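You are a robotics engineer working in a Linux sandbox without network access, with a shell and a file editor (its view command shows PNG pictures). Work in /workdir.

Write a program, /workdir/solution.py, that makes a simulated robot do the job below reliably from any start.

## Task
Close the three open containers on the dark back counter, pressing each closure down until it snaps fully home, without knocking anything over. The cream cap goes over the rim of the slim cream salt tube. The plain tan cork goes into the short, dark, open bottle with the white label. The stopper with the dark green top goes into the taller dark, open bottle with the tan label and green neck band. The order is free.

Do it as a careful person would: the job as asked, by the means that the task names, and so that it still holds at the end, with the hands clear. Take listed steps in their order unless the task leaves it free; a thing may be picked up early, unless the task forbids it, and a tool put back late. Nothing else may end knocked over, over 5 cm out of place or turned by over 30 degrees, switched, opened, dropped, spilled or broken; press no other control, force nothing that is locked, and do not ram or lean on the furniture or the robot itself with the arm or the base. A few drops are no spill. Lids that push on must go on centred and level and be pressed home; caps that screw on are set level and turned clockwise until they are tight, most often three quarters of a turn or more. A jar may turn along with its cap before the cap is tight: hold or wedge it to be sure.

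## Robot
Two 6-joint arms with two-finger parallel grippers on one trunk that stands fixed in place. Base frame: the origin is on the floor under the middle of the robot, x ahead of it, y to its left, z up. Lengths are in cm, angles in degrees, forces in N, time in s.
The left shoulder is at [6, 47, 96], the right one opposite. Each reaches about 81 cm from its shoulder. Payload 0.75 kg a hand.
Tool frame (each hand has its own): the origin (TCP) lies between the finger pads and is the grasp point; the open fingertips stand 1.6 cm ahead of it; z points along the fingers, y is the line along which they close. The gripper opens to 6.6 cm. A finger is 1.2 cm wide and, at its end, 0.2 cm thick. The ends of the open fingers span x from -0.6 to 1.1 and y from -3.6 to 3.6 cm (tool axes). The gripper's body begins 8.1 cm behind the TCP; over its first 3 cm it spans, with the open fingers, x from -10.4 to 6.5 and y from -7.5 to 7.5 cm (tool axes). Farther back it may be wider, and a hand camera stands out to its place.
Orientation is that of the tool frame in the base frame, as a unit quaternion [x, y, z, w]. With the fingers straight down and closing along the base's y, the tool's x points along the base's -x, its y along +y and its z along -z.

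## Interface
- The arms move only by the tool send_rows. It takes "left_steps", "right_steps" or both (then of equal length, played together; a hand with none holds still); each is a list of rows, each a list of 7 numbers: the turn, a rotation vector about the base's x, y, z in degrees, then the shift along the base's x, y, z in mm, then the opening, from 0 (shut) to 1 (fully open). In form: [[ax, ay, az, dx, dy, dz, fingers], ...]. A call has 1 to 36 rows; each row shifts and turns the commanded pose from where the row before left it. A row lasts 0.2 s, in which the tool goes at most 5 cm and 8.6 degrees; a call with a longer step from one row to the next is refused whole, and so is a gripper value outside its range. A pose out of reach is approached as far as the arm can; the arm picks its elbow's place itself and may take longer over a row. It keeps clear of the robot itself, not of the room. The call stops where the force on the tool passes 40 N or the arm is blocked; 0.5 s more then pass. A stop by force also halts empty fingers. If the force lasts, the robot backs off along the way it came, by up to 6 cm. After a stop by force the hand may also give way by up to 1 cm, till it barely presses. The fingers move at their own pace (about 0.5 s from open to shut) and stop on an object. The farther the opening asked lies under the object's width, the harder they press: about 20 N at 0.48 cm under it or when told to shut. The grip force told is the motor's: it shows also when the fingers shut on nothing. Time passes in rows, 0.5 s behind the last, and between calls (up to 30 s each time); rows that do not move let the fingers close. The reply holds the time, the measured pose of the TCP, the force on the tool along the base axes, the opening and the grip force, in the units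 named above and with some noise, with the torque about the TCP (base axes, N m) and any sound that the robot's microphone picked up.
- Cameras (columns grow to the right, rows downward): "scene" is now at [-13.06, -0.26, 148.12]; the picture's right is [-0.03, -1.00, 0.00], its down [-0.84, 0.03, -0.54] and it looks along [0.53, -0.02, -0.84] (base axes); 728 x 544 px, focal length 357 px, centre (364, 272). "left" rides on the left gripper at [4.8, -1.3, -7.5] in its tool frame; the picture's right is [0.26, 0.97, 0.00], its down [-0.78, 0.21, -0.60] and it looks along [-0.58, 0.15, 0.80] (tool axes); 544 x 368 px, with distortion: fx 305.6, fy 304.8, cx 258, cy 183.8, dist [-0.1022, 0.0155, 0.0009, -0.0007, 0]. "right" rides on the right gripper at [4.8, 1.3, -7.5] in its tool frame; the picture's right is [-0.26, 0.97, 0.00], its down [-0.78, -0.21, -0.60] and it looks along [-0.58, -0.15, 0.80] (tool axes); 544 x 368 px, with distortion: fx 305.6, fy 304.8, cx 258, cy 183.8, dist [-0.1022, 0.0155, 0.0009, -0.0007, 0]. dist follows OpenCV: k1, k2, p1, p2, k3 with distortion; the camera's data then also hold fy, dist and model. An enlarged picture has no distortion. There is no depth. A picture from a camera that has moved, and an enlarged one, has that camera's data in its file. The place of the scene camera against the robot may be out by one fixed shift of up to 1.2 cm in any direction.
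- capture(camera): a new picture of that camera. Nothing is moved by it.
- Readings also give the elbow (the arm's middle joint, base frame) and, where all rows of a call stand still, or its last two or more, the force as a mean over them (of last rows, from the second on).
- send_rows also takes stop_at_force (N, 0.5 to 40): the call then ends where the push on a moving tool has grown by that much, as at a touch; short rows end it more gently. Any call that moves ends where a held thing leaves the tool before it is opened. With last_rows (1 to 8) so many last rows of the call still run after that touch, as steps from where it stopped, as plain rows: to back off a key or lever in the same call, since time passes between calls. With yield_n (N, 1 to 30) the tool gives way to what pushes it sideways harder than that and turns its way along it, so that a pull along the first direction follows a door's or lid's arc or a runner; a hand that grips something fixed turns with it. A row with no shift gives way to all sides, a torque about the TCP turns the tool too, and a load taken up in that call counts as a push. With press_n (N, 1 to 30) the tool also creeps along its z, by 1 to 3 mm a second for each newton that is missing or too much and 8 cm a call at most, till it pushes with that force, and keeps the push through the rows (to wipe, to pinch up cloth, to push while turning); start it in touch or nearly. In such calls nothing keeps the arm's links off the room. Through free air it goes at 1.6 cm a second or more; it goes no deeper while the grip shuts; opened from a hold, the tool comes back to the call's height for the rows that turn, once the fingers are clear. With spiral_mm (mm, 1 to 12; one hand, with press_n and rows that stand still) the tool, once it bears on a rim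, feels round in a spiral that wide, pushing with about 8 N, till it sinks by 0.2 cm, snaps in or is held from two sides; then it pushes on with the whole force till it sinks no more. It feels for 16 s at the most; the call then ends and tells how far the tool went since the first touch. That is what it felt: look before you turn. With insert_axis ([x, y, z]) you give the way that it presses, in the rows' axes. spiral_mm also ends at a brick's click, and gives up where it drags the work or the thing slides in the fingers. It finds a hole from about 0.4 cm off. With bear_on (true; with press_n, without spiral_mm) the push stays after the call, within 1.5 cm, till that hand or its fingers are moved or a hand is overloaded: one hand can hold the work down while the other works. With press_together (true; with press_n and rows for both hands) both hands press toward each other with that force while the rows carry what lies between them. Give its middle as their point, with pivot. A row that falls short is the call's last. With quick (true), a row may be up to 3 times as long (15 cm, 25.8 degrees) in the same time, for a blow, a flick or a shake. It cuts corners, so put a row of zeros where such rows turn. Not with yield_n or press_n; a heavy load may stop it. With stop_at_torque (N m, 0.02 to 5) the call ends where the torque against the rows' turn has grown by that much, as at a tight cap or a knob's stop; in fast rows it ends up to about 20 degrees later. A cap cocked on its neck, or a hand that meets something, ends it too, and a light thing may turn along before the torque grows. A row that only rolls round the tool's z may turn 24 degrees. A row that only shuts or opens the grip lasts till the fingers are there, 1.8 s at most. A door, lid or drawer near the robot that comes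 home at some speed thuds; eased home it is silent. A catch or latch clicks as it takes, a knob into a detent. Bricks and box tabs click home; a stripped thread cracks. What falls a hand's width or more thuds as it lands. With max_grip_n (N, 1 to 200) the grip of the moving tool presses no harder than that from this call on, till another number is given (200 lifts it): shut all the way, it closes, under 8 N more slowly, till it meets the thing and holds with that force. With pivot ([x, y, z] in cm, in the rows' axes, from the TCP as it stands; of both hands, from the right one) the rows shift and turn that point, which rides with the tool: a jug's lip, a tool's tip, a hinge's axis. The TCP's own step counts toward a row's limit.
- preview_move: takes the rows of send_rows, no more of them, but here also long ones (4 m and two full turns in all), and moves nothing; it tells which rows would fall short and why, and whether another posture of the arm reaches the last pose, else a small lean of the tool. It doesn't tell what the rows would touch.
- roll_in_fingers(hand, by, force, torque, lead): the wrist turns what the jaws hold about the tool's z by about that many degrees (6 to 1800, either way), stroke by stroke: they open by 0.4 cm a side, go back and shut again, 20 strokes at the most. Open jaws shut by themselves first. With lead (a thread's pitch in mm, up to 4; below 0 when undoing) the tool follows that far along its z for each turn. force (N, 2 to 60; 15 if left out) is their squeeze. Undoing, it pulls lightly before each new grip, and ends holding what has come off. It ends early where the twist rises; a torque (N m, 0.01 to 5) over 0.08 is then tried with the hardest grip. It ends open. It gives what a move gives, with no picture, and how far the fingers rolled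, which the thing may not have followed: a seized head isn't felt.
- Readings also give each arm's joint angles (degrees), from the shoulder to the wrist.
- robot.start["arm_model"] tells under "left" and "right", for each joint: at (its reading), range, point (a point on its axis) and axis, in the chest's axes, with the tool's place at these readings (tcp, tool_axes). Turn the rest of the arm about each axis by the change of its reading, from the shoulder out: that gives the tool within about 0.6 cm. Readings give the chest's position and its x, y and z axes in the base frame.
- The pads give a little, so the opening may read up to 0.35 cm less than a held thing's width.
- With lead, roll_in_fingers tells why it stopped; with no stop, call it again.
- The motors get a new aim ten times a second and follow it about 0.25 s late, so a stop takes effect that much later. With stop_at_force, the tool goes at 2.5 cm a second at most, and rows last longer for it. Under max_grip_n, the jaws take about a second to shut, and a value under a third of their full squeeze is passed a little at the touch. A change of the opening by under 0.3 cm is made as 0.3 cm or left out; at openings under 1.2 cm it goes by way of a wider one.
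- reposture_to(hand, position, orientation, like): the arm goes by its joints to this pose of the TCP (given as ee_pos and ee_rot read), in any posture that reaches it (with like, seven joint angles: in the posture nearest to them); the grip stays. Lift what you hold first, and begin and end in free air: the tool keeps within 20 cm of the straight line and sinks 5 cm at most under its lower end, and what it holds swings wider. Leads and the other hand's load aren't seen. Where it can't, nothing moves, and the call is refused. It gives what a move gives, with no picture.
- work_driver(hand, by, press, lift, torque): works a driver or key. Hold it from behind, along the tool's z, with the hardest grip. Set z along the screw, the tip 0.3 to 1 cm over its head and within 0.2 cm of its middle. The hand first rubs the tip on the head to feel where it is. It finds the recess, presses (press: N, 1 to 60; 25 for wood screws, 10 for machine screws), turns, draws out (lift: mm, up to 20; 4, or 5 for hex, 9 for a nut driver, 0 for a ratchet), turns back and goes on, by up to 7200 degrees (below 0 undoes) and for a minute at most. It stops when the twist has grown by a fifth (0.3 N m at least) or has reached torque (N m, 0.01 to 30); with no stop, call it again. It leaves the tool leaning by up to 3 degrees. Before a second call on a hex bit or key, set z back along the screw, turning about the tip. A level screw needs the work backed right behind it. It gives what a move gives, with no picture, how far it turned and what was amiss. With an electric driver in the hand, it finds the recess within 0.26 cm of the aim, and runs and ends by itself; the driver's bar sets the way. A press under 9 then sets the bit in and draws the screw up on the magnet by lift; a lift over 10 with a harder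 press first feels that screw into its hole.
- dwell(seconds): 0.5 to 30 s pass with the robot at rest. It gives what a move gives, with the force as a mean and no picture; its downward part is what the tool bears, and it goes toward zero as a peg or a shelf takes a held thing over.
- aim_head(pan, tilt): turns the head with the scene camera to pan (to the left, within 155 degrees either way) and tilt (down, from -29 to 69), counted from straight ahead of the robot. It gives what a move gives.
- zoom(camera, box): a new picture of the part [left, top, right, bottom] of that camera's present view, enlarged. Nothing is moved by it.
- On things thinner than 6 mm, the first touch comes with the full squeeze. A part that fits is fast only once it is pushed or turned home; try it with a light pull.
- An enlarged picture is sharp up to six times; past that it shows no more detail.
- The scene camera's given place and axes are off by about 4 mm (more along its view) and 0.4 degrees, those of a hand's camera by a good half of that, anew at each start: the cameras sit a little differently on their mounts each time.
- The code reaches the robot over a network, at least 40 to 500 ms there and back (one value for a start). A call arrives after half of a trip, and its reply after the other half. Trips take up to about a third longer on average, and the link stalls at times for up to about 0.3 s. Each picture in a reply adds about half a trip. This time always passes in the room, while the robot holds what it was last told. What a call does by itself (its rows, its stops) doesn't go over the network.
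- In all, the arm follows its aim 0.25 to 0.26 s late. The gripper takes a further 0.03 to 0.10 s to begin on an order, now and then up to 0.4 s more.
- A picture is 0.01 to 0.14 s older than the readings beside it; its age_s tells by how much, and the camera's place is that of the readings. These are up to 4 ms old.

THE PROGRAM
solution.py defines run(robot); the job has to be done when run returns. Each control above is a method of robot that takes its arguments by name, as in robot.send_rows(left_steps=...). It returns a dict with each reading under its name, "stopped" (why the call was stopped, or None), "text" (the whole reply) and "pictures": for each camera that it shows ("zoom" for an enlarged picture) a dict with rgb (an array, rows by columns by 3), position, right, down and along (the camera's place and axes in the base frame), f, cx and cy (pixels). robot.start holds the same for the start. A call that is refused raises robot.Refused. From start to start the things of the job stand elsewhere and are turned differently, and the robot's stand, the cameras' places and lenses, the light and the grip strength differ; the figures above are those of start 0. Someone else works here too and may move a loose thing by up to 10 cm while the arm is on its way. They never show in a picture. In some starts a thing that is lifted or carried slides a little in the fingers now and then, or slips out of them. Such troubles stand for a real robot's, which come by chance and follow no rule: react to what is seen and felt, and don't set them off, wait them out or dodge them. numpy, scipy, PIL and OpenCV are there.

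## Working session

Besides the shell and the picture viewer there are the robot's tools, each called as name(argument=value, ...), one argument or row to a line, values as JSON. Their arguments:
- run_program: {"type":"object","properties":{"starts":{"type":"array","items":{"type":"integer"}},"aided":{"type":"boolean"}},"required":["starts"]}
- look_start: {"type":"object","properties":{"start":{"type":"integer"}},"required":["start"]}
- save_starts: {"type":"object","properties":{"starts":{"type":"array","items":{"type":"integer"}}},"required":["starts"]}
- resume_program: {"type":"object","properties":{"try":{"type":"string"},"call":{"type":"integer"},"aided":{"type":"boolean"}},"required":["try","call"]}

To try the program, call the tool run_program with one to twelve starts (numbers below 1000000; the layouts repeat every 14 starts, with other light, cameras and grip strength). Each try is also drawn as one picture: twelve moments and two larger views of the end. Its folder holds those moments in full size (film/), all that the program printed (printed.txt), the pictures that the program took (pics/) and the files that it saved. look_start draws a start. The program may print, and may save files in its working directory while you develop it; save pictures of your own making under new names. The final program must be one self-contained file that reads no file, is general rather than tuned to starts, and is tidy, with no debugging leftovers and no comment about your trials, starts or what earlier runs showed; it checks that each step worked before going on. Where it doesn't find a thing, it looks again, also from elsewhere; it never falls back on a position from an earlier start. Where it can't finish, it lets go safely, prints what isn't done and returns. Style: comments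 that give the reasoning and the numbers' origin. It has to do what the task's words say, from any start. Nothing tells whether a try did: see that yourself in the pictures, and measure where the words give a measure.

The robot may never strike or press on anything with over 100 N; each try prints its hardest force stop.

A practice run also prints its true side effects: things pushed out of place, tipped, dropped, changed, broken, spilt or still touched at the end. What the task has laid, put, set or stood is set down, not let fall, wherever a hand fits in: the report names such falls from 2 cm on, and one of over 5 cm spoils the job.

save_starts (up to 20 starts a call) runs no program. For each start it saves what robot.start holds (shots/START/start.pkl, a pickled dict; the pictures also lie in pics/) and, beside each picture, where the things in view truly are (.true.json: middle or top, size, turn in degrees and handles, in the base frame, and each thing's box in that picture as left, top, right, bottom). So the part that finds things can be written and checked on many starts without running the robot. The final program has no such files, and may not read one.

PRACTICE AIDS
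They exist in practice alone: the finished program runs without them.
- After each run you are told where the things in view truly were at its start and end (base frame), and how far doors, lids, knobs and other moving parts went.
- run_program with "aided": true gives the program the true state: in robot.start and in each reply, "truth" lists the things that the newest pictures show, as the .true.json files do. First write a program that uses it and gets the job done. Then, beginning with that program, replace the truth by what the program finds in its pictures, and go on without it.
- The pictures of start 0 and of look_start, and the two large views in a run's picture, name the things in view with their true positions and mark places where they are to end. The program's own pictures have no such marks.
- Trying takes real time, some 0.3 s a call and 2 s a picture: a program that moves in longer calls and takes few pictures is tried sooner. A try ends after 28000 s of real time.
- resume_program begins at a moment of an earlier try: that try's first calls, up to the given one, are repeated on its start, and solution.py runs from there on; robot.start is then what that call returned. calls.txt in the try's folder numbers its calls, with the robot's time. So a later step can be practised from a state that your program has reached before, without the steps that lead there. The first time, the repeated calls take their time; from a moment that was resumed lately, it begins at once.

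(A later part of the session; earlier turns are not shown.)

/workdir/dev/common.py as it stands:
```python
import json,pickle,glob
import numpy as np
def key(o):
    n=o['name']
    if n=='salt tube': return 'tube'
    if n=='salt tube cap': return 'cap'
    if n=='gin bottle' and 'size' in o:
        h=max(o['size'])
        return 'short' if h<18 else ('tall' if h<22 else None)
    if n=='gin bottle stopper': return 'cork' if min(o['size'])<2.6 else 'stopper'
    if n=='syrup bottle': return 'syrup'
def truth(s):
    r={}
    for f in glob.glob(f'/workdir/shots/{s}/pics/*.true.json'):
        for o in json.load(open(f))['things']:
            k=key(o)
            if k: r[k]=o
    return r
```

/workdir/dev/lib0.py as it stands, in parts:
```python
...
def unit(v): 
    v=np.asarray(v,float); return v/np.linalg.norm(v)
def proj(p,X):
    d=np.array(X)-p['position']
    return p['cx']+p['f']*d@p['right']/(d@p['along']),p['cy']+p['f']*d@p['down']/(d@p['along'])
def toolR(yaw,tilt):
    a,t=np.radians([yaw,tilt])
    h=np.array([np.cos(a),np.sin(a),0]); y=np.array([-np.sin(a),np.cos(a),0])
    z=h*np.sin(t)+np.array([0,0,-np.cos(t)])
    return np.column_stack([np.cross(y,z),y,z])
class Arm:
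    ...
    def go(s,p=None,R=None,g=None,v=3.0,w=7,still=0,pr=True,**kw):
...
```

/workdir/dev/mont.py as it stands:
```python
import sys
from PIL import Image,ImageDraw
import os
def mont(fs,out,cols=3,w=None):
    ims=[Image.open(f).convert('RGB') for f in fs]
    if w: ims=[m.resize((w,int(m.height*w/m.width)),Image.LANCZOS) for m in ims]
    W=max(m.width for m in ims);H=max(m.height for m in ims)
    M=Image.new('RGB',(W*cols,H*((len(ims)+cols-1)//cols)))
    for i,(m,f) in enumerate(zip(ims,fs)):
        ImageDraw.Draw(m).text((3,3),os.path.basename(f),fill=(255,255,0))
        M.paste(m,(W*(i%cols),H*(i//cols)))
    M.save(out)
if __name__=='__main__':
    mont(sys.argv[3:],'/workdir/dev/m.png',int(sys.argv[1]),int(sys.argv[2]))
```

View /workdir/dev/m.png

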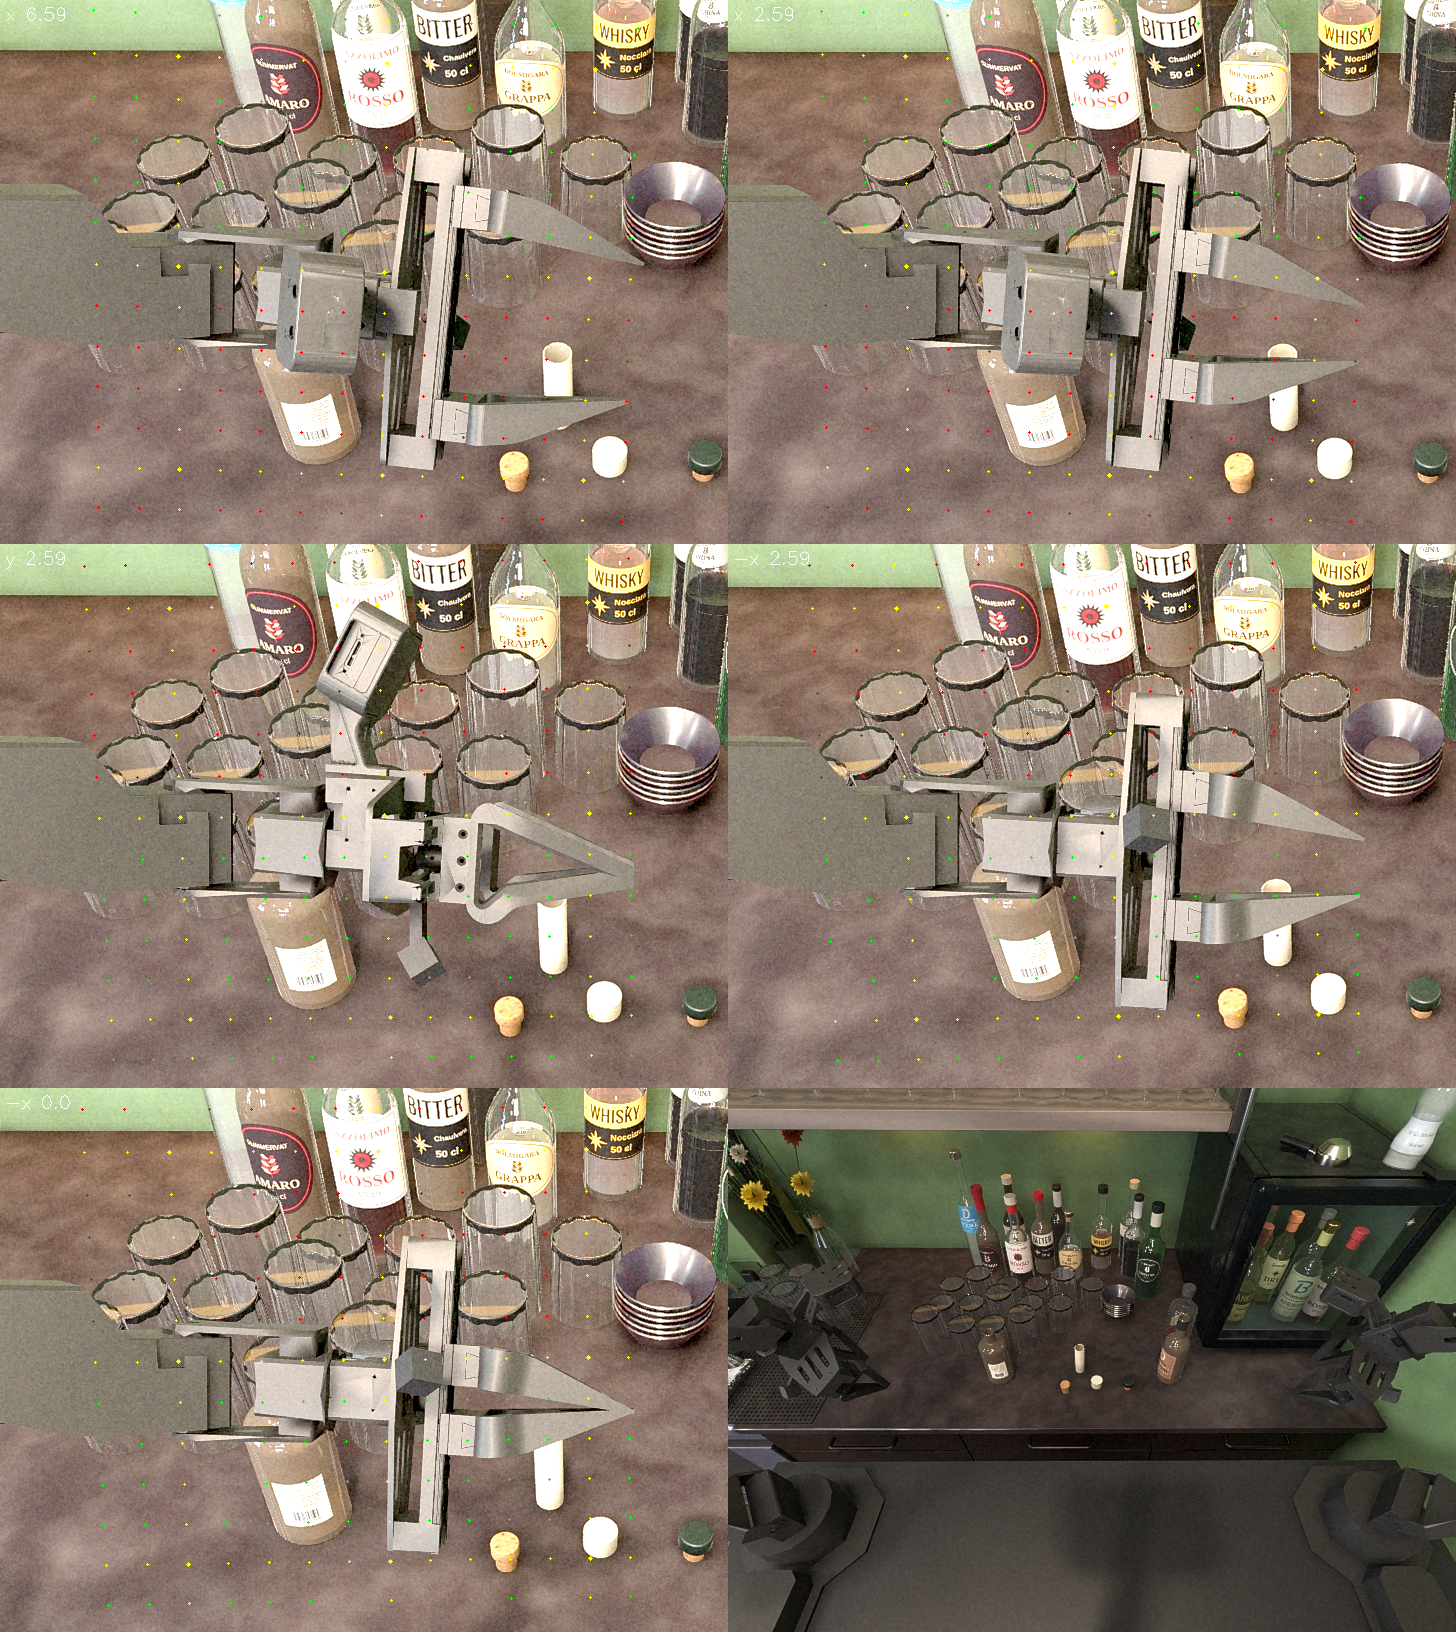

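```bash
cd /workdir && cat >> dev/lib0.py <<'E'
class Rec:
    def __init__(s,robot):
        s._r=robot;s.start=robot.start;s.Refused=robot.Refused;s.log=[]
    def __getattr__(s,n):
        def f(**kw):
            r=getattr(s._r,n)(**kw);s.log.append((n,kw,r));return r
        return f
    def save(s): pickle.dump((s.start,s.log),open('log.pkl','wb'))
def tkey(o):
    n=o['name']
    if n=='salt tube': return 'tube'
    if n=='salt tube cap': return 'cap'
    if n=='gin bottle' and 'size' in o:
        h=max(o['size'])
        return 'short' if h<18 else ('tall' if h<22 else None)
    if n=='gin bottle stopper': return 'cork' if min(o['size'])<2.6 else 'stopper'
def tru(r): return {tkey(o):o for o in r.get('truth',[]) if tkey(o)}
def zoomat(robot,cam,p,X,k):
    u,v=proj(p,X);H,W=p['rgb'].shape[:2];w,h=W/k/2,H/k/2
    if 'dist' in p:
        x,y=(u-p['cx'])/p['f'],(v-p['cy'])/p['f'];r2=x*x+y*y;s=1+p['dist'][0]*r2+p['dist'][1]*r2*r2
        u,v=p['cx']+p['f']*x*s,p['cy']+p['f']*y*s
    u=min(max(u,w),W-w);v=min(max(v,h),H-h)
    return robot.zoom(camera=cam,box=[float(u-w),float(v-h),float(u+w),float(v+h)])['pictures']['zoom']
E
cat > dev/e3.py <<'E'
def run(robot):
    robot=Rec(robot)
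    L=Arm(robot,'left');Rr=Arm(robot,'right')
    robot.aim_head(pan=0,tilt=50)
    Rr.go([20,-32,108],toolR(45,30))
    L.go([20,32,108],toolR(-45,30))
    r=robot.capture(camera='scene');p=r['pictures']['scene'];T=tru(r)
    zoomat(robot,'scene',p,[40,0,80],2)
    for k,o in T.items(): zoomat(robot,'scene',p,o['centre'],6)
    c=np.array(T['cap']['centre'])
    for A,sg in((L,1),(Rr,-1)):
        for d,yaw,tilt in [([-15,25,30],-50,10),([-12,15,27],-50,0),([-12,5,27],-20,0),([-3,10,27],-80,-10),([-14,0,25],10,10),([-10,0,17],-10,10),([-10,0,10],-15,25),([-8,0,6],-10,30)]:
            A.go(c+np.array(d)*[1,sg,1],toolR(yaw*sg,tilt),still=2)
            q=robot.capture(camera=A.side)['pictures'][A.side]
            if d[2] in(30,25,6):
                for k,o in T.items():
                    X=np.array(o['centre']);
                    if k in('short','tall'): X[2]=o['foot_top_z'][1]-3
                    if unit(X-q['position'])@q['along']>0.75: zoomat(robot,A.side,q,X,3 if d[2]>10 else 2)
        A.go(c+[-12,0,30]);A.go([20,32*sg,108],toolR(-45*sg,30))
    robot.save()
E
cat dev/lib0.py dev/e3.py > solution.py
```

```text
(no output)
```

run_program(
  starts=[0,14],
  aided=true,
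)

```text
start 0: the program crashed; ended at 8 s after 8 calls; force stops 0; side effects: none; picture: runs/004_start0/film.png
truly, at the start (base frame, cm): salt tube middle [47.9, 2.4, 78.4], turned 42.0 degrees; gin bottle middle [46.2, 23.2, 82.1], turned 103.0 degrees; gin bottle middle [45.9, -21.1, 84.5], turned -171.0 degrees; gin bottle stopper middle [41.0, 6.0, 75.5], turned -90.0 degrees; syrup bottle cap middle [56.0, -24.0, 94.6], turned -98.0 degrees; salt tube cap middle [43.0, -2.0, 75.0], turned -90.0 degrees; gin bottle stopper middle [42.0, -10.0, 75.5], turned -90.0 degrees; tall ribbed glass middle [57.0, 17.6, 80.2], turned -46.0 degrees; ribbed glass middle [57.0, 26.0, 78.4], turned -57.0 degrees; syrup bottle middle [56.0, -24.0, 84.6], turned -98.0 degrees
truly, at the end (base frame, cm): salt tube middle [47.9, 2.4, 78.4], turned 42.0 degrees; gin bottle middle [46.2, 23.2, 82.1], turned 103.0 degrees; gin bottle middle [45.9, -21.1, 84.5], turned -171.0 degrees; syrup bottle cap middle [56.0, -24.0, 94.6], turned -98.0 degrees; wine cooler door middle [55.8, -50.1, 97.5], turned to 0.0 degrees (shut 0.0, open 88.0); vermouth bottle cap middle [63.5, -40.6, 106.2], turned -97.0 degrees
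truly, parts that move: wine cooler door turns from 0 (shut) to 88 (open) degrees: 0 at the start, 0 to 0 on the way, 0 at the end
r t 3.6 cmd [ 20. -32. 108.] p [ 19.96 -31.87 108.41] err [-0.04  0.13  0.41] rerr [0.2 0.6 0.4] F [2.8 4.7 9.5] gap 6.59 
l t 6.2 cmd [ 20.  32. 108.] p [ 20.06  31.65 108.63] err [ 0.06 -0.35  0.63] rerr [-0.5  0.8 -0.4] F [ 2.5 -7.   9.3] gap 6.59 
Traceback (most recent call last):
  File "solution.py", line 66, in run
    c=np.array(T['cap']['centre'])
               ~^^^^^^^
KeyError: 'cap'

start 14: the program crashed; ended at 8 s after 8 calls; force stops 0; side effects: none; picture: runs/004_start14/film.png
truly, at the start (base frame, cm): salt tube middle [47.9, 2.4, 78.4], turned 42.0 degrees; gin bottle middle [46.2, 23.2, 82.1], turned 103.0 degrees; gin bottle middle [45.9, -21.1, 84.5], turned -171.0 degrees; gin bottle stopper middle [41.0, 6.0, 75.5], turned -90.0 degrees; tall ribbed glass middle [57.0, 17.6, 80.2], turned -46.0 degrees; syrup bottle cap middle [56.0, -24.0, 94.6], turned -98.0 degrees; gin bottle stopper middle [42.0, -10.0, 75.5], turned -90.0 degrees; ribbed glass middle [57.0, 26.0, 78.4], turned -57.0 degrees; salt tube cap middle [43.0, -2.0, 75.0], turned -90.0 degrees; ribbed glass middle [57.0, 34.0, 78.4], turned -68.0 degrees; tall ribbed glass middle [65.5, 24.8, 80.2], turned -13.0 degrees; ribbed glass middle [65.5, 16.4, 78.4], turned -2.0 degrees; syrup bottle middle [56.0, -24.0, 84.6], turned -98.0 degrees; ribbed glass middle [65.5, 8.1, 78.4], turned 9.0 degrees; tall ribbed glass middle [57.0, 42.5, 80.2], turned -79.0 degrees
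truly, at the end (base frame, cm): salt tube middle [47.9, 2.4, 78.4], turned 42.0 degrees; gin bottle middle [46.2, 23.2, 82.1], turned 103.0 degrees; gin bottle middle [45.9, -21.1, 84.5], turned -171.0 degrees; syrup bottle cap middle [56.0, -24.0, 94.6], turned -98.0 degrees; wine cooler door middle [55.8, -50.1, 97.5], turned to 0.0 degrees (shut 0.0, open 88.0); vermouth bottle cap middle [63.5, -40.6, 106.2], turned -97.0 degrees
truly, parts that move: wine cooler door turns from 0 (shut) to 88 (open) degrees: 0 at the start, 0 to 0 on the way, 0 at the end
r t 3.6 cmd [ 20. -32. 108.] p [ 19.99 -31.91 108.44] err [-0.01  0.09  0.44] rerr [-0.   0.8  0.3] F [2.8 5.9 9. ] gap 6.6 
l t 5.9 cmd [ 20.  32. 108.] p [ 20.08  31.91 108.53] err [ 0.08 -0.09  0.53] rerr [-0.   0.8 -0.2] F [ 3.3 -7.1  8.6] gap 6.6 
Traceback (most recent call last):
  File "solution.py", line 66, in run
    c=np.array(T['cap']['centre'])
               ~^^^^^^^
KeyError: 'cap'
```

```bash
cd /workdir && sed -i "s/T=tru(r)/print(list(tru(r)));T=tru(robot.start)/" dev/e3.py && sed -i 's/still=2)/still=2,pr=False)/' dev/e3.py && cat dev/lib0.py dev/e3.py > solution.py
```

```text
(no output)
```

run_program(
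  starts=[0,14],
  aided=true,
)

```text
start 0: the program ran to its end; ended at 75 s after 77 calls; force stops 0; side effects: none; picture: runs/005_start0/film.png
truly, at the start (base frame, cm): salt tube middle [47.9, 2.4, 78.4], turned 42.0 degrees; gin bottle middle [46.2, 23.2, 82.1], turned 103.0 degrees; gin bottle middle [45.9, -21.1, 84.5], turned -171.0 degrees; gin bottle stopper middle [41.0, 6.0, 75.5], turned -90.0 degrees; syrup bottle cap middle [56.0, -24.0, 94.6], turned -98.0 degrees; salt tube cap middle [43.0, -2.0, 75.0], turned -90.0 degrees; gin bottle stopper middle [42.0, -10.0, 75.5], turned -90.0 degrees; tall ribbed glass middle [57.0, 17.6, 80.2], turned -46.0 degrees; ribbed glass middle [57.0, 26.0, 78.4], turned -57.0 degrees; syrup bottle middle [56.0, -24.0, 84.6], turned -98.0 degrees
truly, at the end (base frame, cm): salt tube middle [47.9, 2.4, 78.4], turned 42.0 degrees; gin bottle middle [46.2, 23.2, 82.1], turned 103.0 degrees; gin bottle middle [45.9, -21.1, 84.5], turned -171.0 degrees; syrup bottle cap middle [56.0, -24.0, 94.6], turned -98.0 degrees; wine cooler door middle [55.8, -50.1, 97.5], turned to 0.0 degrees (shut 0.0, open 88.0); vermouth bottle cap middle [63.5, -40.6, 106.2], turned -97.0 degrees
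truly, parts that move: wine cooler door turns from 0 (shut) to 88 (open) degrees: 0 at the start, 0 to 0 on the way, 0 at the end; middle drawer slides from 0 (shut) to 360 (open) mm: 0 at the start, 0 to 0 on the way, 0 at the end
r t 3.6 cmd [ 20. -32. 108.] p [ 19.96 -31.87 108.41] err [-0.04  0.13  0.41] rerr [0.2 0.6 0.4] F [2.8 4.7 9.5] gap 6.59 
l t 6.2 cmd [ 20.  32. 108.] p [ 20.06  31.65 108.63] err [ 0.06 -0.35  0.63] rerr [-0.5  0.8 -0.4] F [ 2.5 -7.   9.3] gap 6.59 
['tube', 'short', 'tall']
l t 39.2 cmd [ 31.  -2. 105.] p [ 31.01  -1.89 102.99] err [ 0.01  0.11 -2.01] rerr [ 1.9  0.9 -0.3] F [ 0.   2.3 -7.9] gap 6.59 
l t 42.4 cmd [ 20.  32. 108.] p [ 20.13  32.   108.77] err [0.13 0.   0.77] rerr [-0.6  0.6 -0.5] F [ 4.3 -8.   7.8] gap 6.59 
r t 72.0 cmd [ 31.  -2. 105.] p [ 31.23  -2.17 102.98] err [ 0.23 -0.17 -2.02] rerr [-1.9  0.6  0.4] F [ 0.9 -1.8 -8.8] gap 6.59 
r t 75.0 cmd [ 20. -32. 108.] p [ 19.92 -32.15 108.61] err [-0.08 -0.15  0.61] rerr [0.8 0.4 0.3] F [3.6 8.4 6.5] gap 6.59

start 14: the program ran to its end; ended at 69 s after 77 calls; force stops 0; side effects: none; picture: runs/005_start14/film.png
truly, at the start (base frame, cm): salt tube middle [47.9, 2.4, 78.4], turned 42.0 degrees; gin bottle middle [46.2, 23.2, 82.1], turned 103.0 degrees; gin bottle middle [45.9, -21.1, 84.5], turned -171.0 degrees; gin bottle stopper middle [41.0, 6.0, 75.5], turned -90.0 degrees; tall ribbed glass middle [57.0, 17.6, 80.2], turned -46.0 degrees; syrup bottle cap middle [56.0, -24.0, 94.6], turned -98.0 degrees; gin bottle stopper middle [42.0, -10.0, 75.5], turned -90.0 degrees; ribbed glass middle [57.0, 26.0, 78.4], turned -57.0 degrees; salt tube cap middle [43.0, -2.0, 75.0], turned -90.0 degrees; ribbed glass middle [57.0, 34.0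, 78.4], turned -68.0 degrees; tall ribbed glass middle [65.5, 24.8, 80.2], turned -13.0 degrees; ribbed glass middle [65.5, 16.4, 78.4], turned -2.0 degrees; syrup bottle middle [56.0, -24.0, 84.6], turned -98.0 degrees; ribbed glass middle [65.5, 8.1, 78.4], turned 9.0 degrees; tall ribbed glass middle [57.0, 42.5, 80.2], turned -79.0 degrees
truly, at the end (base frame, cm): salt tube middle [47.9, 2.4, 78.4], turned 42.0 degrees; gin bottle middle [46.2, 23.2, 82.1], turned 103.0 degrees; gin bottle middle [45.9, -21.1, 84.5], turned -171.0 degrees; syrup bottle cap middle [56.0, -24.0, 94.6], turned -98.0 degrees; wine cooler door middle [55.8, -50.1, 97.5], turned to 0.0 degrees (shut 0.0, open 88.0); vermouth bottle cap middle [63.5, -40.6, 106.2], turned -97.0 degrees
truly, parts that move: wine cooler door turns from 0 (shut) to 88 (open) degrees: 0 at the start, 0 to 0 on the way, 0 at the end; middle drawer slides from 0 (shut) to 360 (open) mm: 0 at the start, 0 to 0 on the way, 0 at the end
r t 3.6 cmd [ 20. -32. 108.] p [ 19.99 -31.91 108.44] err [-0.01  0.09  0.44] rerr [-0.   0.8  0.3] F [2.8 5.9 9. ] gap 6.6 
l t 5.9 cmd [ 20.  32. 108.] p [ 20.08  31.91 108.53] err [ 0.08 -0.09  0.53] rerr [-0.   0.8 -0.2] F [ 3.3 -7.1  8.6] gap 6.6 
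['tube', 'short', 'tall']
l t 36.0 cmd [ 31.  -2. 105.] p [ 31.37  -1.89 102.81] err [ 0.37  0.11 -2.19] rerr [ 2.1  0.6 -0.3] F [-0.4  3.9 -9.6] gap 6.6 
l t 39.1 cmd [ 20.  32. 108.] p [ 20.1   31.73 108.59] err [ 0.1  -0.27  0.59] rerr [-0.3  0.6 -0.7] F [ 5.1 -7.2  7. ] gap 6.6 
r t 65.9 cmd [ 31.  -2. 105.] p [ 31.03  -2.13 103.17] err [ 0.03 -0.13 -1.83] rerr [-1.6  0.8  0.6] F [ 0.  -1.3 -8.4] gap 6.6 
r t 68.8 cmd [ 20. -32. 108.] p [ 20.04 -32.08 108.69] err [ 0.04 -0.08  0.69] rerr [0.6 0.5 0.4] F [3.6 6.9 7.4] gap 6.6
```

```bash
cd /workdir && python3 dev/mont.py 8 240 $(ls runs/005_start14/pics/*.png | tail -n +12 | head -48)
```

```text
(no output)
```

View /workdir/dev/m.png

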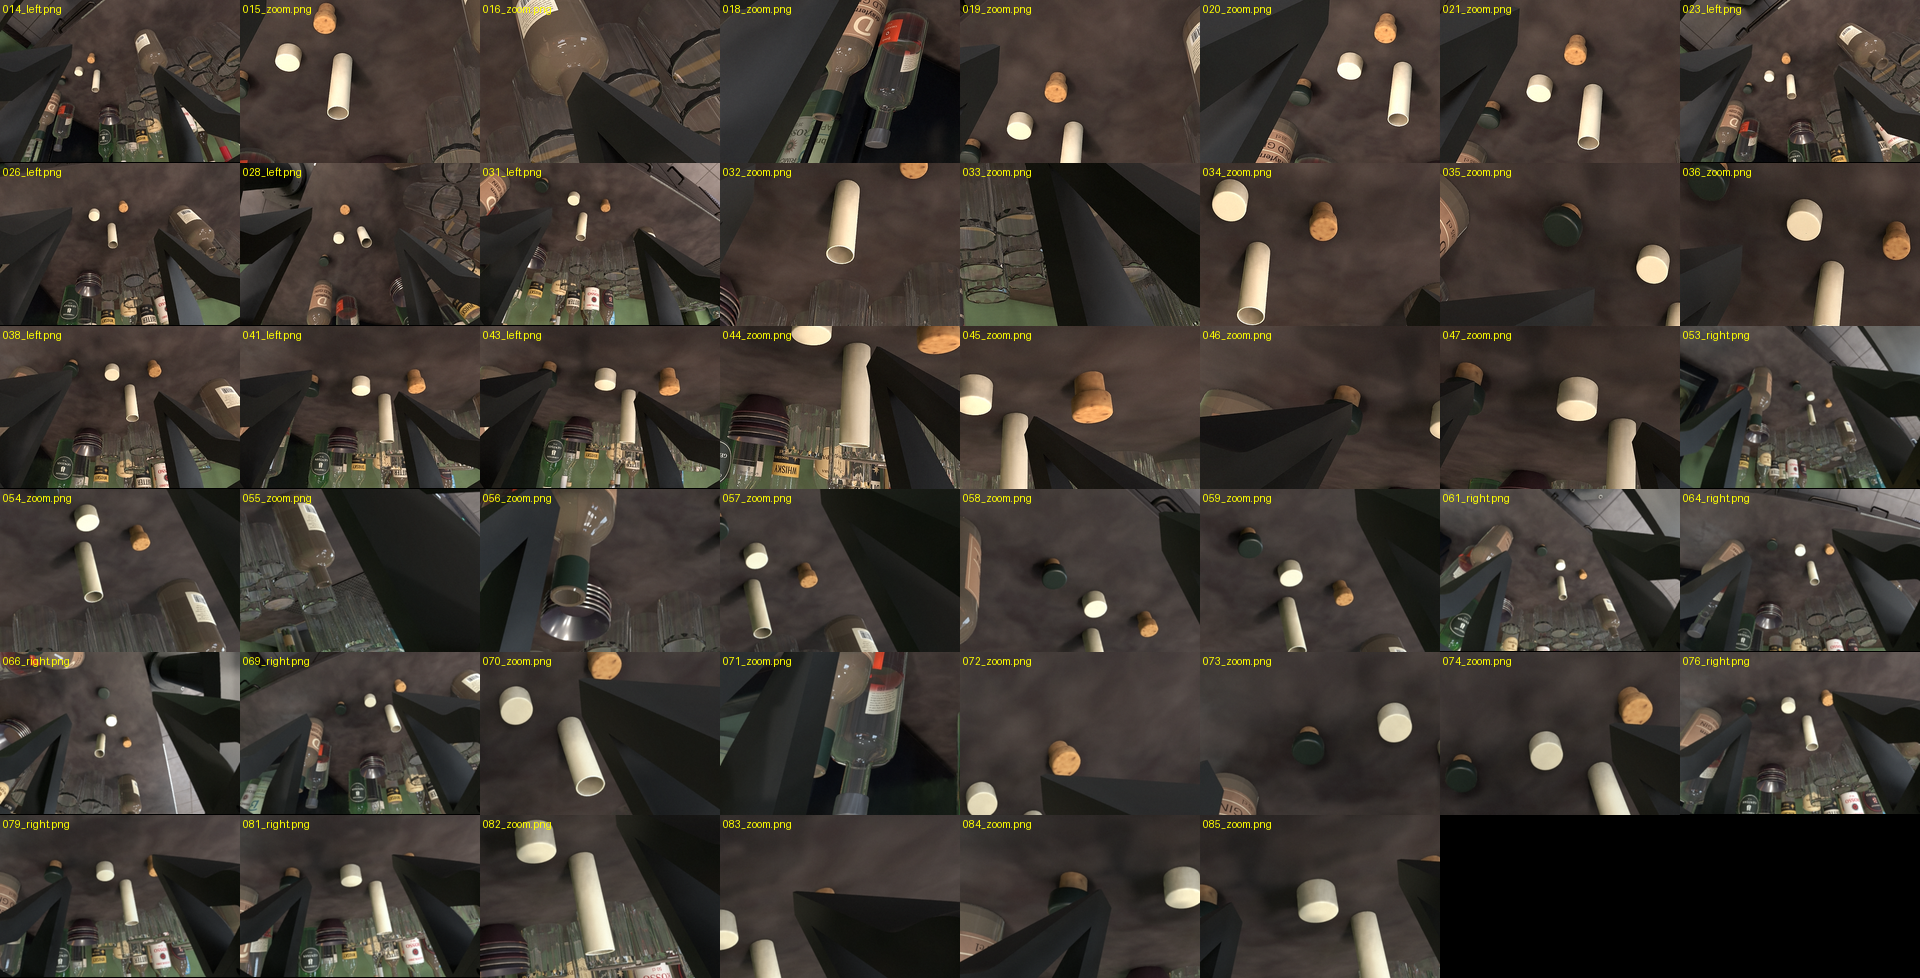

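```bash
cd /workdir && ls runs/005_start14/pics/*.png | head -11 | xargs -n1 basename | tr '\n' ' '; python3 -c "
import cv2,numpy as np
d='runs/005_start14/pics/'
def g(f): return (255*(cv2.imread(d+f)/255.)**0.7).astype(np.uint8)
a=g('008_zoom.png')[90:440,250:490];b=g('009_zoom.png')[50:450,240:480]
a=cv2.resize(a,None,fx=900/350,fy=900/350,interpolation=cv2.INTER_CUBIC);b=cv2.resize(b,None,fx=900/400,fy=900/400,interpolation=cv2.INTER_CUBIC)
c=[cv2.resize(x[::-1,::-1],(300,300),interpolation=cv2.INTER_CUBIC) for x in (g('045_zoom.png')[85:245,220:380],g('084_zoom.png')[100:260,170:330],g('047_zoom.png')[85:245,230:390])]
cv2.imwrite('dev/m.png',np.hstack([a,b,np.vstack(c)]))"
```

```text
000_left.png 000_right.png 000_scene.png 005_scene.png 006_zoom.png 007_zoom.png 008_zoom.png 009_zoom.png 010_zoom.png 011_zoom.png 012_zoom.png 
```

View /workdir/dev/m.png

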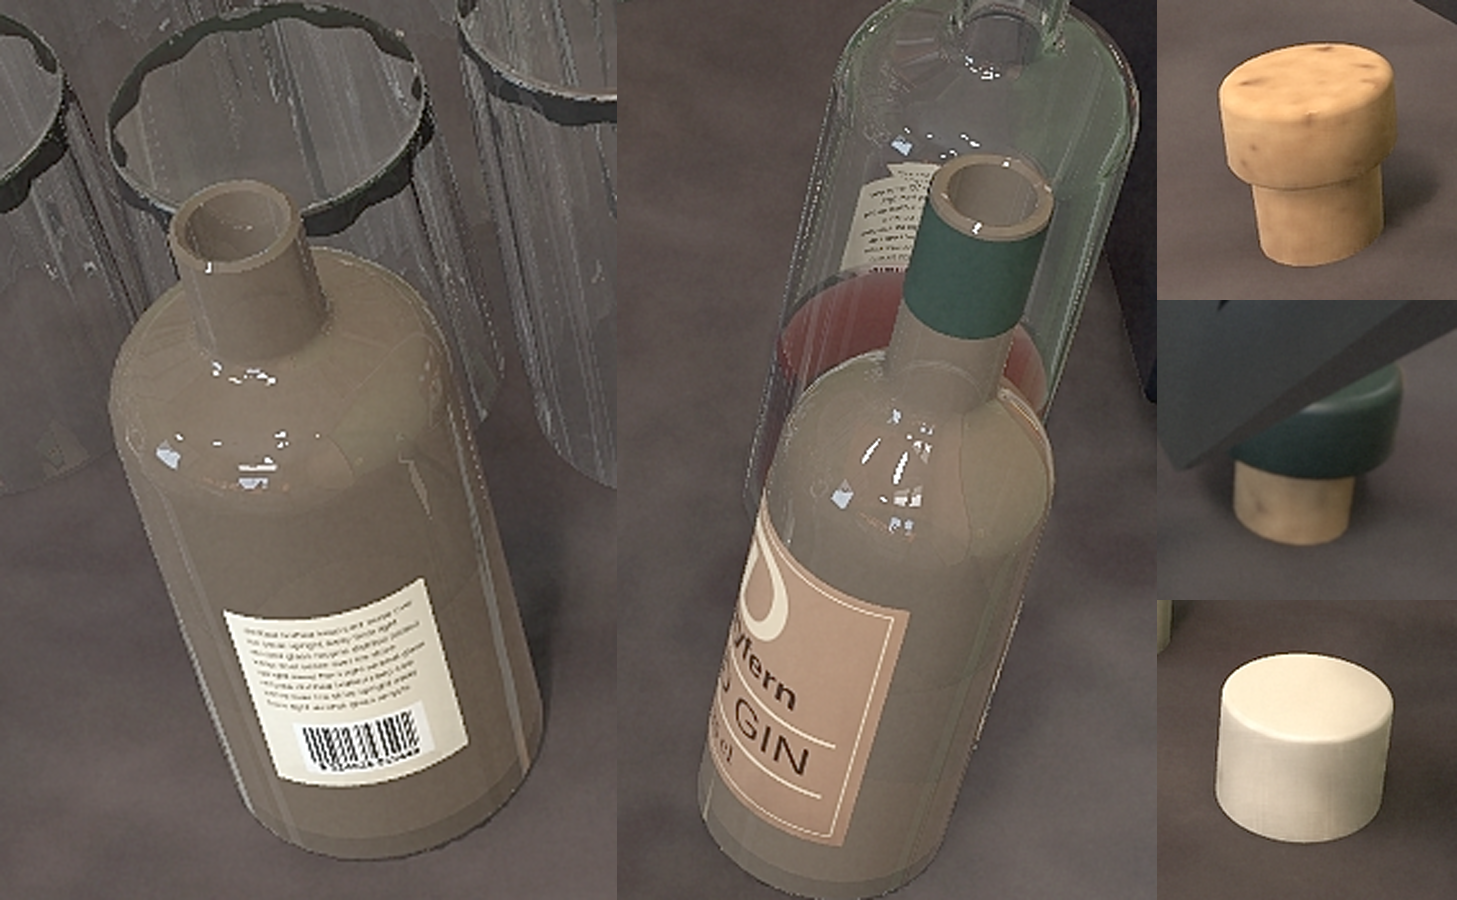

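```bash
cd /workdir/dev && cat > col.py <<'E'
from common import *
import cv2
np.set_printoptions(precision=2,suppress=True,linewidth=200)
from collections import defaultdict
D=defaultdict(list)
for s in range(20):
    d=pickle.load(open(f'/workdir/shots/{s}/start.pkl','rb'))
    for cam in('scene','left','right'):
        im=cv2.GaussianBlur(d['pictures'][cam]['rgb'].astype(np.float32),(0,0),1)
        for o in json.load(open(f'/workdir/shots/{s}/pics/000_{cam}.true.json'))['things']:
            k=key(o)
            if k in('cap','cork','stopper','tube') and 'box' in o:
                l,t,r,b=o['box']
                if k!='tube' and not 0.7<(r-l)/max(1,b-t)<1.4: continue
                c=im[(t+b)//2-(cam=='scene'),(l+r)//2]
                bg=np.median(im[max(0,t-25):b+25,max(0,l-25):r+25].reshape(-1,3),0)
                D[k].append((c,bg))
                if k=='cork': D['bg'].append((bg,bg))
def f(c):
    L=np.log(c+8);return np.c_[L.mean(1),L[:,0]-L[:,1],L[:,1]-L[:,2]]
for k,v in D.items():
    c=np.array([x[0] for x in v]);b=np.array([x[1] for x in v])
    print(k,len(c),np.median(c,0))
    for n,x in(('abs',f(c)),('rel',f(c)-f(b))): print('  ',n,*[np.percentile(x[:,i],[3,15,50,85,97]) for i in range(3)])
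for s in range(6):
    d=pickle.load(open(f'/workdir/shots/{s}/start.pkl','rb'))
    from scipy.spatial.transform import Rotation as Rot
    print(d['pictures']['scene']['f'],end=' ')
    for c in('left','right'):
        p=d['pictures'][c];R=Rot.from_quat(d[c+'_ee_rot']).as_matrix()
        print(p['f'],p['cx'],p['cy'],p['dist'][:2],(p['position']-d[c+'_ee_pos'])@R,p['along']@R,end=' ')
    print()
E
python3 col.py
```

```text
tube 57 [210.23 191.77 159.28]
   abs [4.74 5.09 5.28 5.44 5.49] [0.02 0.04 0.08 0.12 0.14] [0.09 0.13 0.16 0.19 0.24]
   rel [0.39 0.97 1.21 1.32 1.35] [-0.14 -0.09 -0.06 -0.03  0.03] [0.05 0.07 0.09 0.12 0.15]
cork 50 [198.64 141.48  85.58]
   abs [4.61 4.8  4.96 5.13 5.24] [0.05 0.29 0.32 0.35 0.38] [0.39 0.42 0.45 0.48 0.51]
   rel [0.47 0.8  0.83 0.92 0.96] [-0.12  0.14  0.16  0.18  0.18] [0.31 0.36 0.38 0.39 0.41]
bg 50 [64.46 54.51 49.68]
   abs [3.84 3.89 4.16 4.33 4.44] [0.1  0.14 0.17 0.2  0.22] [0.03 0.05 0.08 0.1  0.13]
   rel [0. 0. 0. 0. 0.] [0. 0. 0. 0. 0.] [0. 0. 0. 0. 0.]
cap 54 [243.85 226.27 192.33]
   abs [4.8  5.25 5.42 5.56 5.57] [-0.03 -0.    0.04  0.1   0.15] [-0.    0.04  0.16  0.2   0.31]
   rel [0.67 1.16 1.29 1.43 1.45] [-0.24 -0.17 -0.11 -0.06 -0.04] [-0.08 -0.03  0.09  0.12  0.19]
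stopper 54 [48.62 55.66 47.2 ]
   abs [3.59 3.73 4.08 4.21 4.32] [-0.17 -0.13 -0.1  -0.05  0.02] [0.1  0.12 0.15 0.18 0.2 ]
   rel [-0.25 -0.21 -0.13 -0.03  0.04] [-0.31 -0.28 -0.22 -0.2  -0.17] [0.04 0.05 0.08 0.1  0.12]
357.4 305.6 258.0 183.8 [-0.1   0.02] [ 4.8  -1.29 -7.5 ] [-0.58  0.15  0.8 ] 305.6 258.0 183.8 [-0.1   0.02] [ 4.77  1.19 -7.7 ] [-0.58 -0.15  0.8 ] 
346.0 305.6 258.0 183.8 [-0.1   0.02] [ 4.76 -1.3  -7.55] [-0.57  0.15  0.8 ] 305.6 258.0 183.8 [-0.1   0.02] [ 4.77  1.16 -7.73] [-0.58 -0.15  0.8 ] 
341.1 305.6 258.0 183.8 [-0.1   0.02] [ 4.82 -1.26 -7.49] [-0.58  0.15  0.8 ] 305.6 258.0 183.8 [-0.1   0.02] [ 4.76  1.2  -7.76] [-0.58 -0.15  0.8 ] 
325.4 305.6 258.0 183.8 [-0.1   0.02] [ 4.82 -1.31 -7.49] [-0.58  0.15  0.8 ] 305.6 258.0 183.8 [-0.1   0.02] [ 4.74  1.17 -7.7 ] [-0.58 -0.15  0.8 ] 
286.4 305.6 258.0 183.8 [-0.1   0.02] [ 4.84 -1.29 -7.51] [-0.58  0.16  0.8 ] 305.6 258.0 183.8 [-0.1   0.02] [ 4.77  1.19 -7.75] [-0.58 -0.15  0.8 ] 
318.0 305.6 258.0 183.8 [-0.1   0.02] [ 4.83 -1.29 -7.49] [-0.58  0.15  0.8 ] 305.6 258.0 183.8 [-0.1   0.02] [ 4.77  1.15 -7.71] [-0.58 -0.15  0.8 ] 
```

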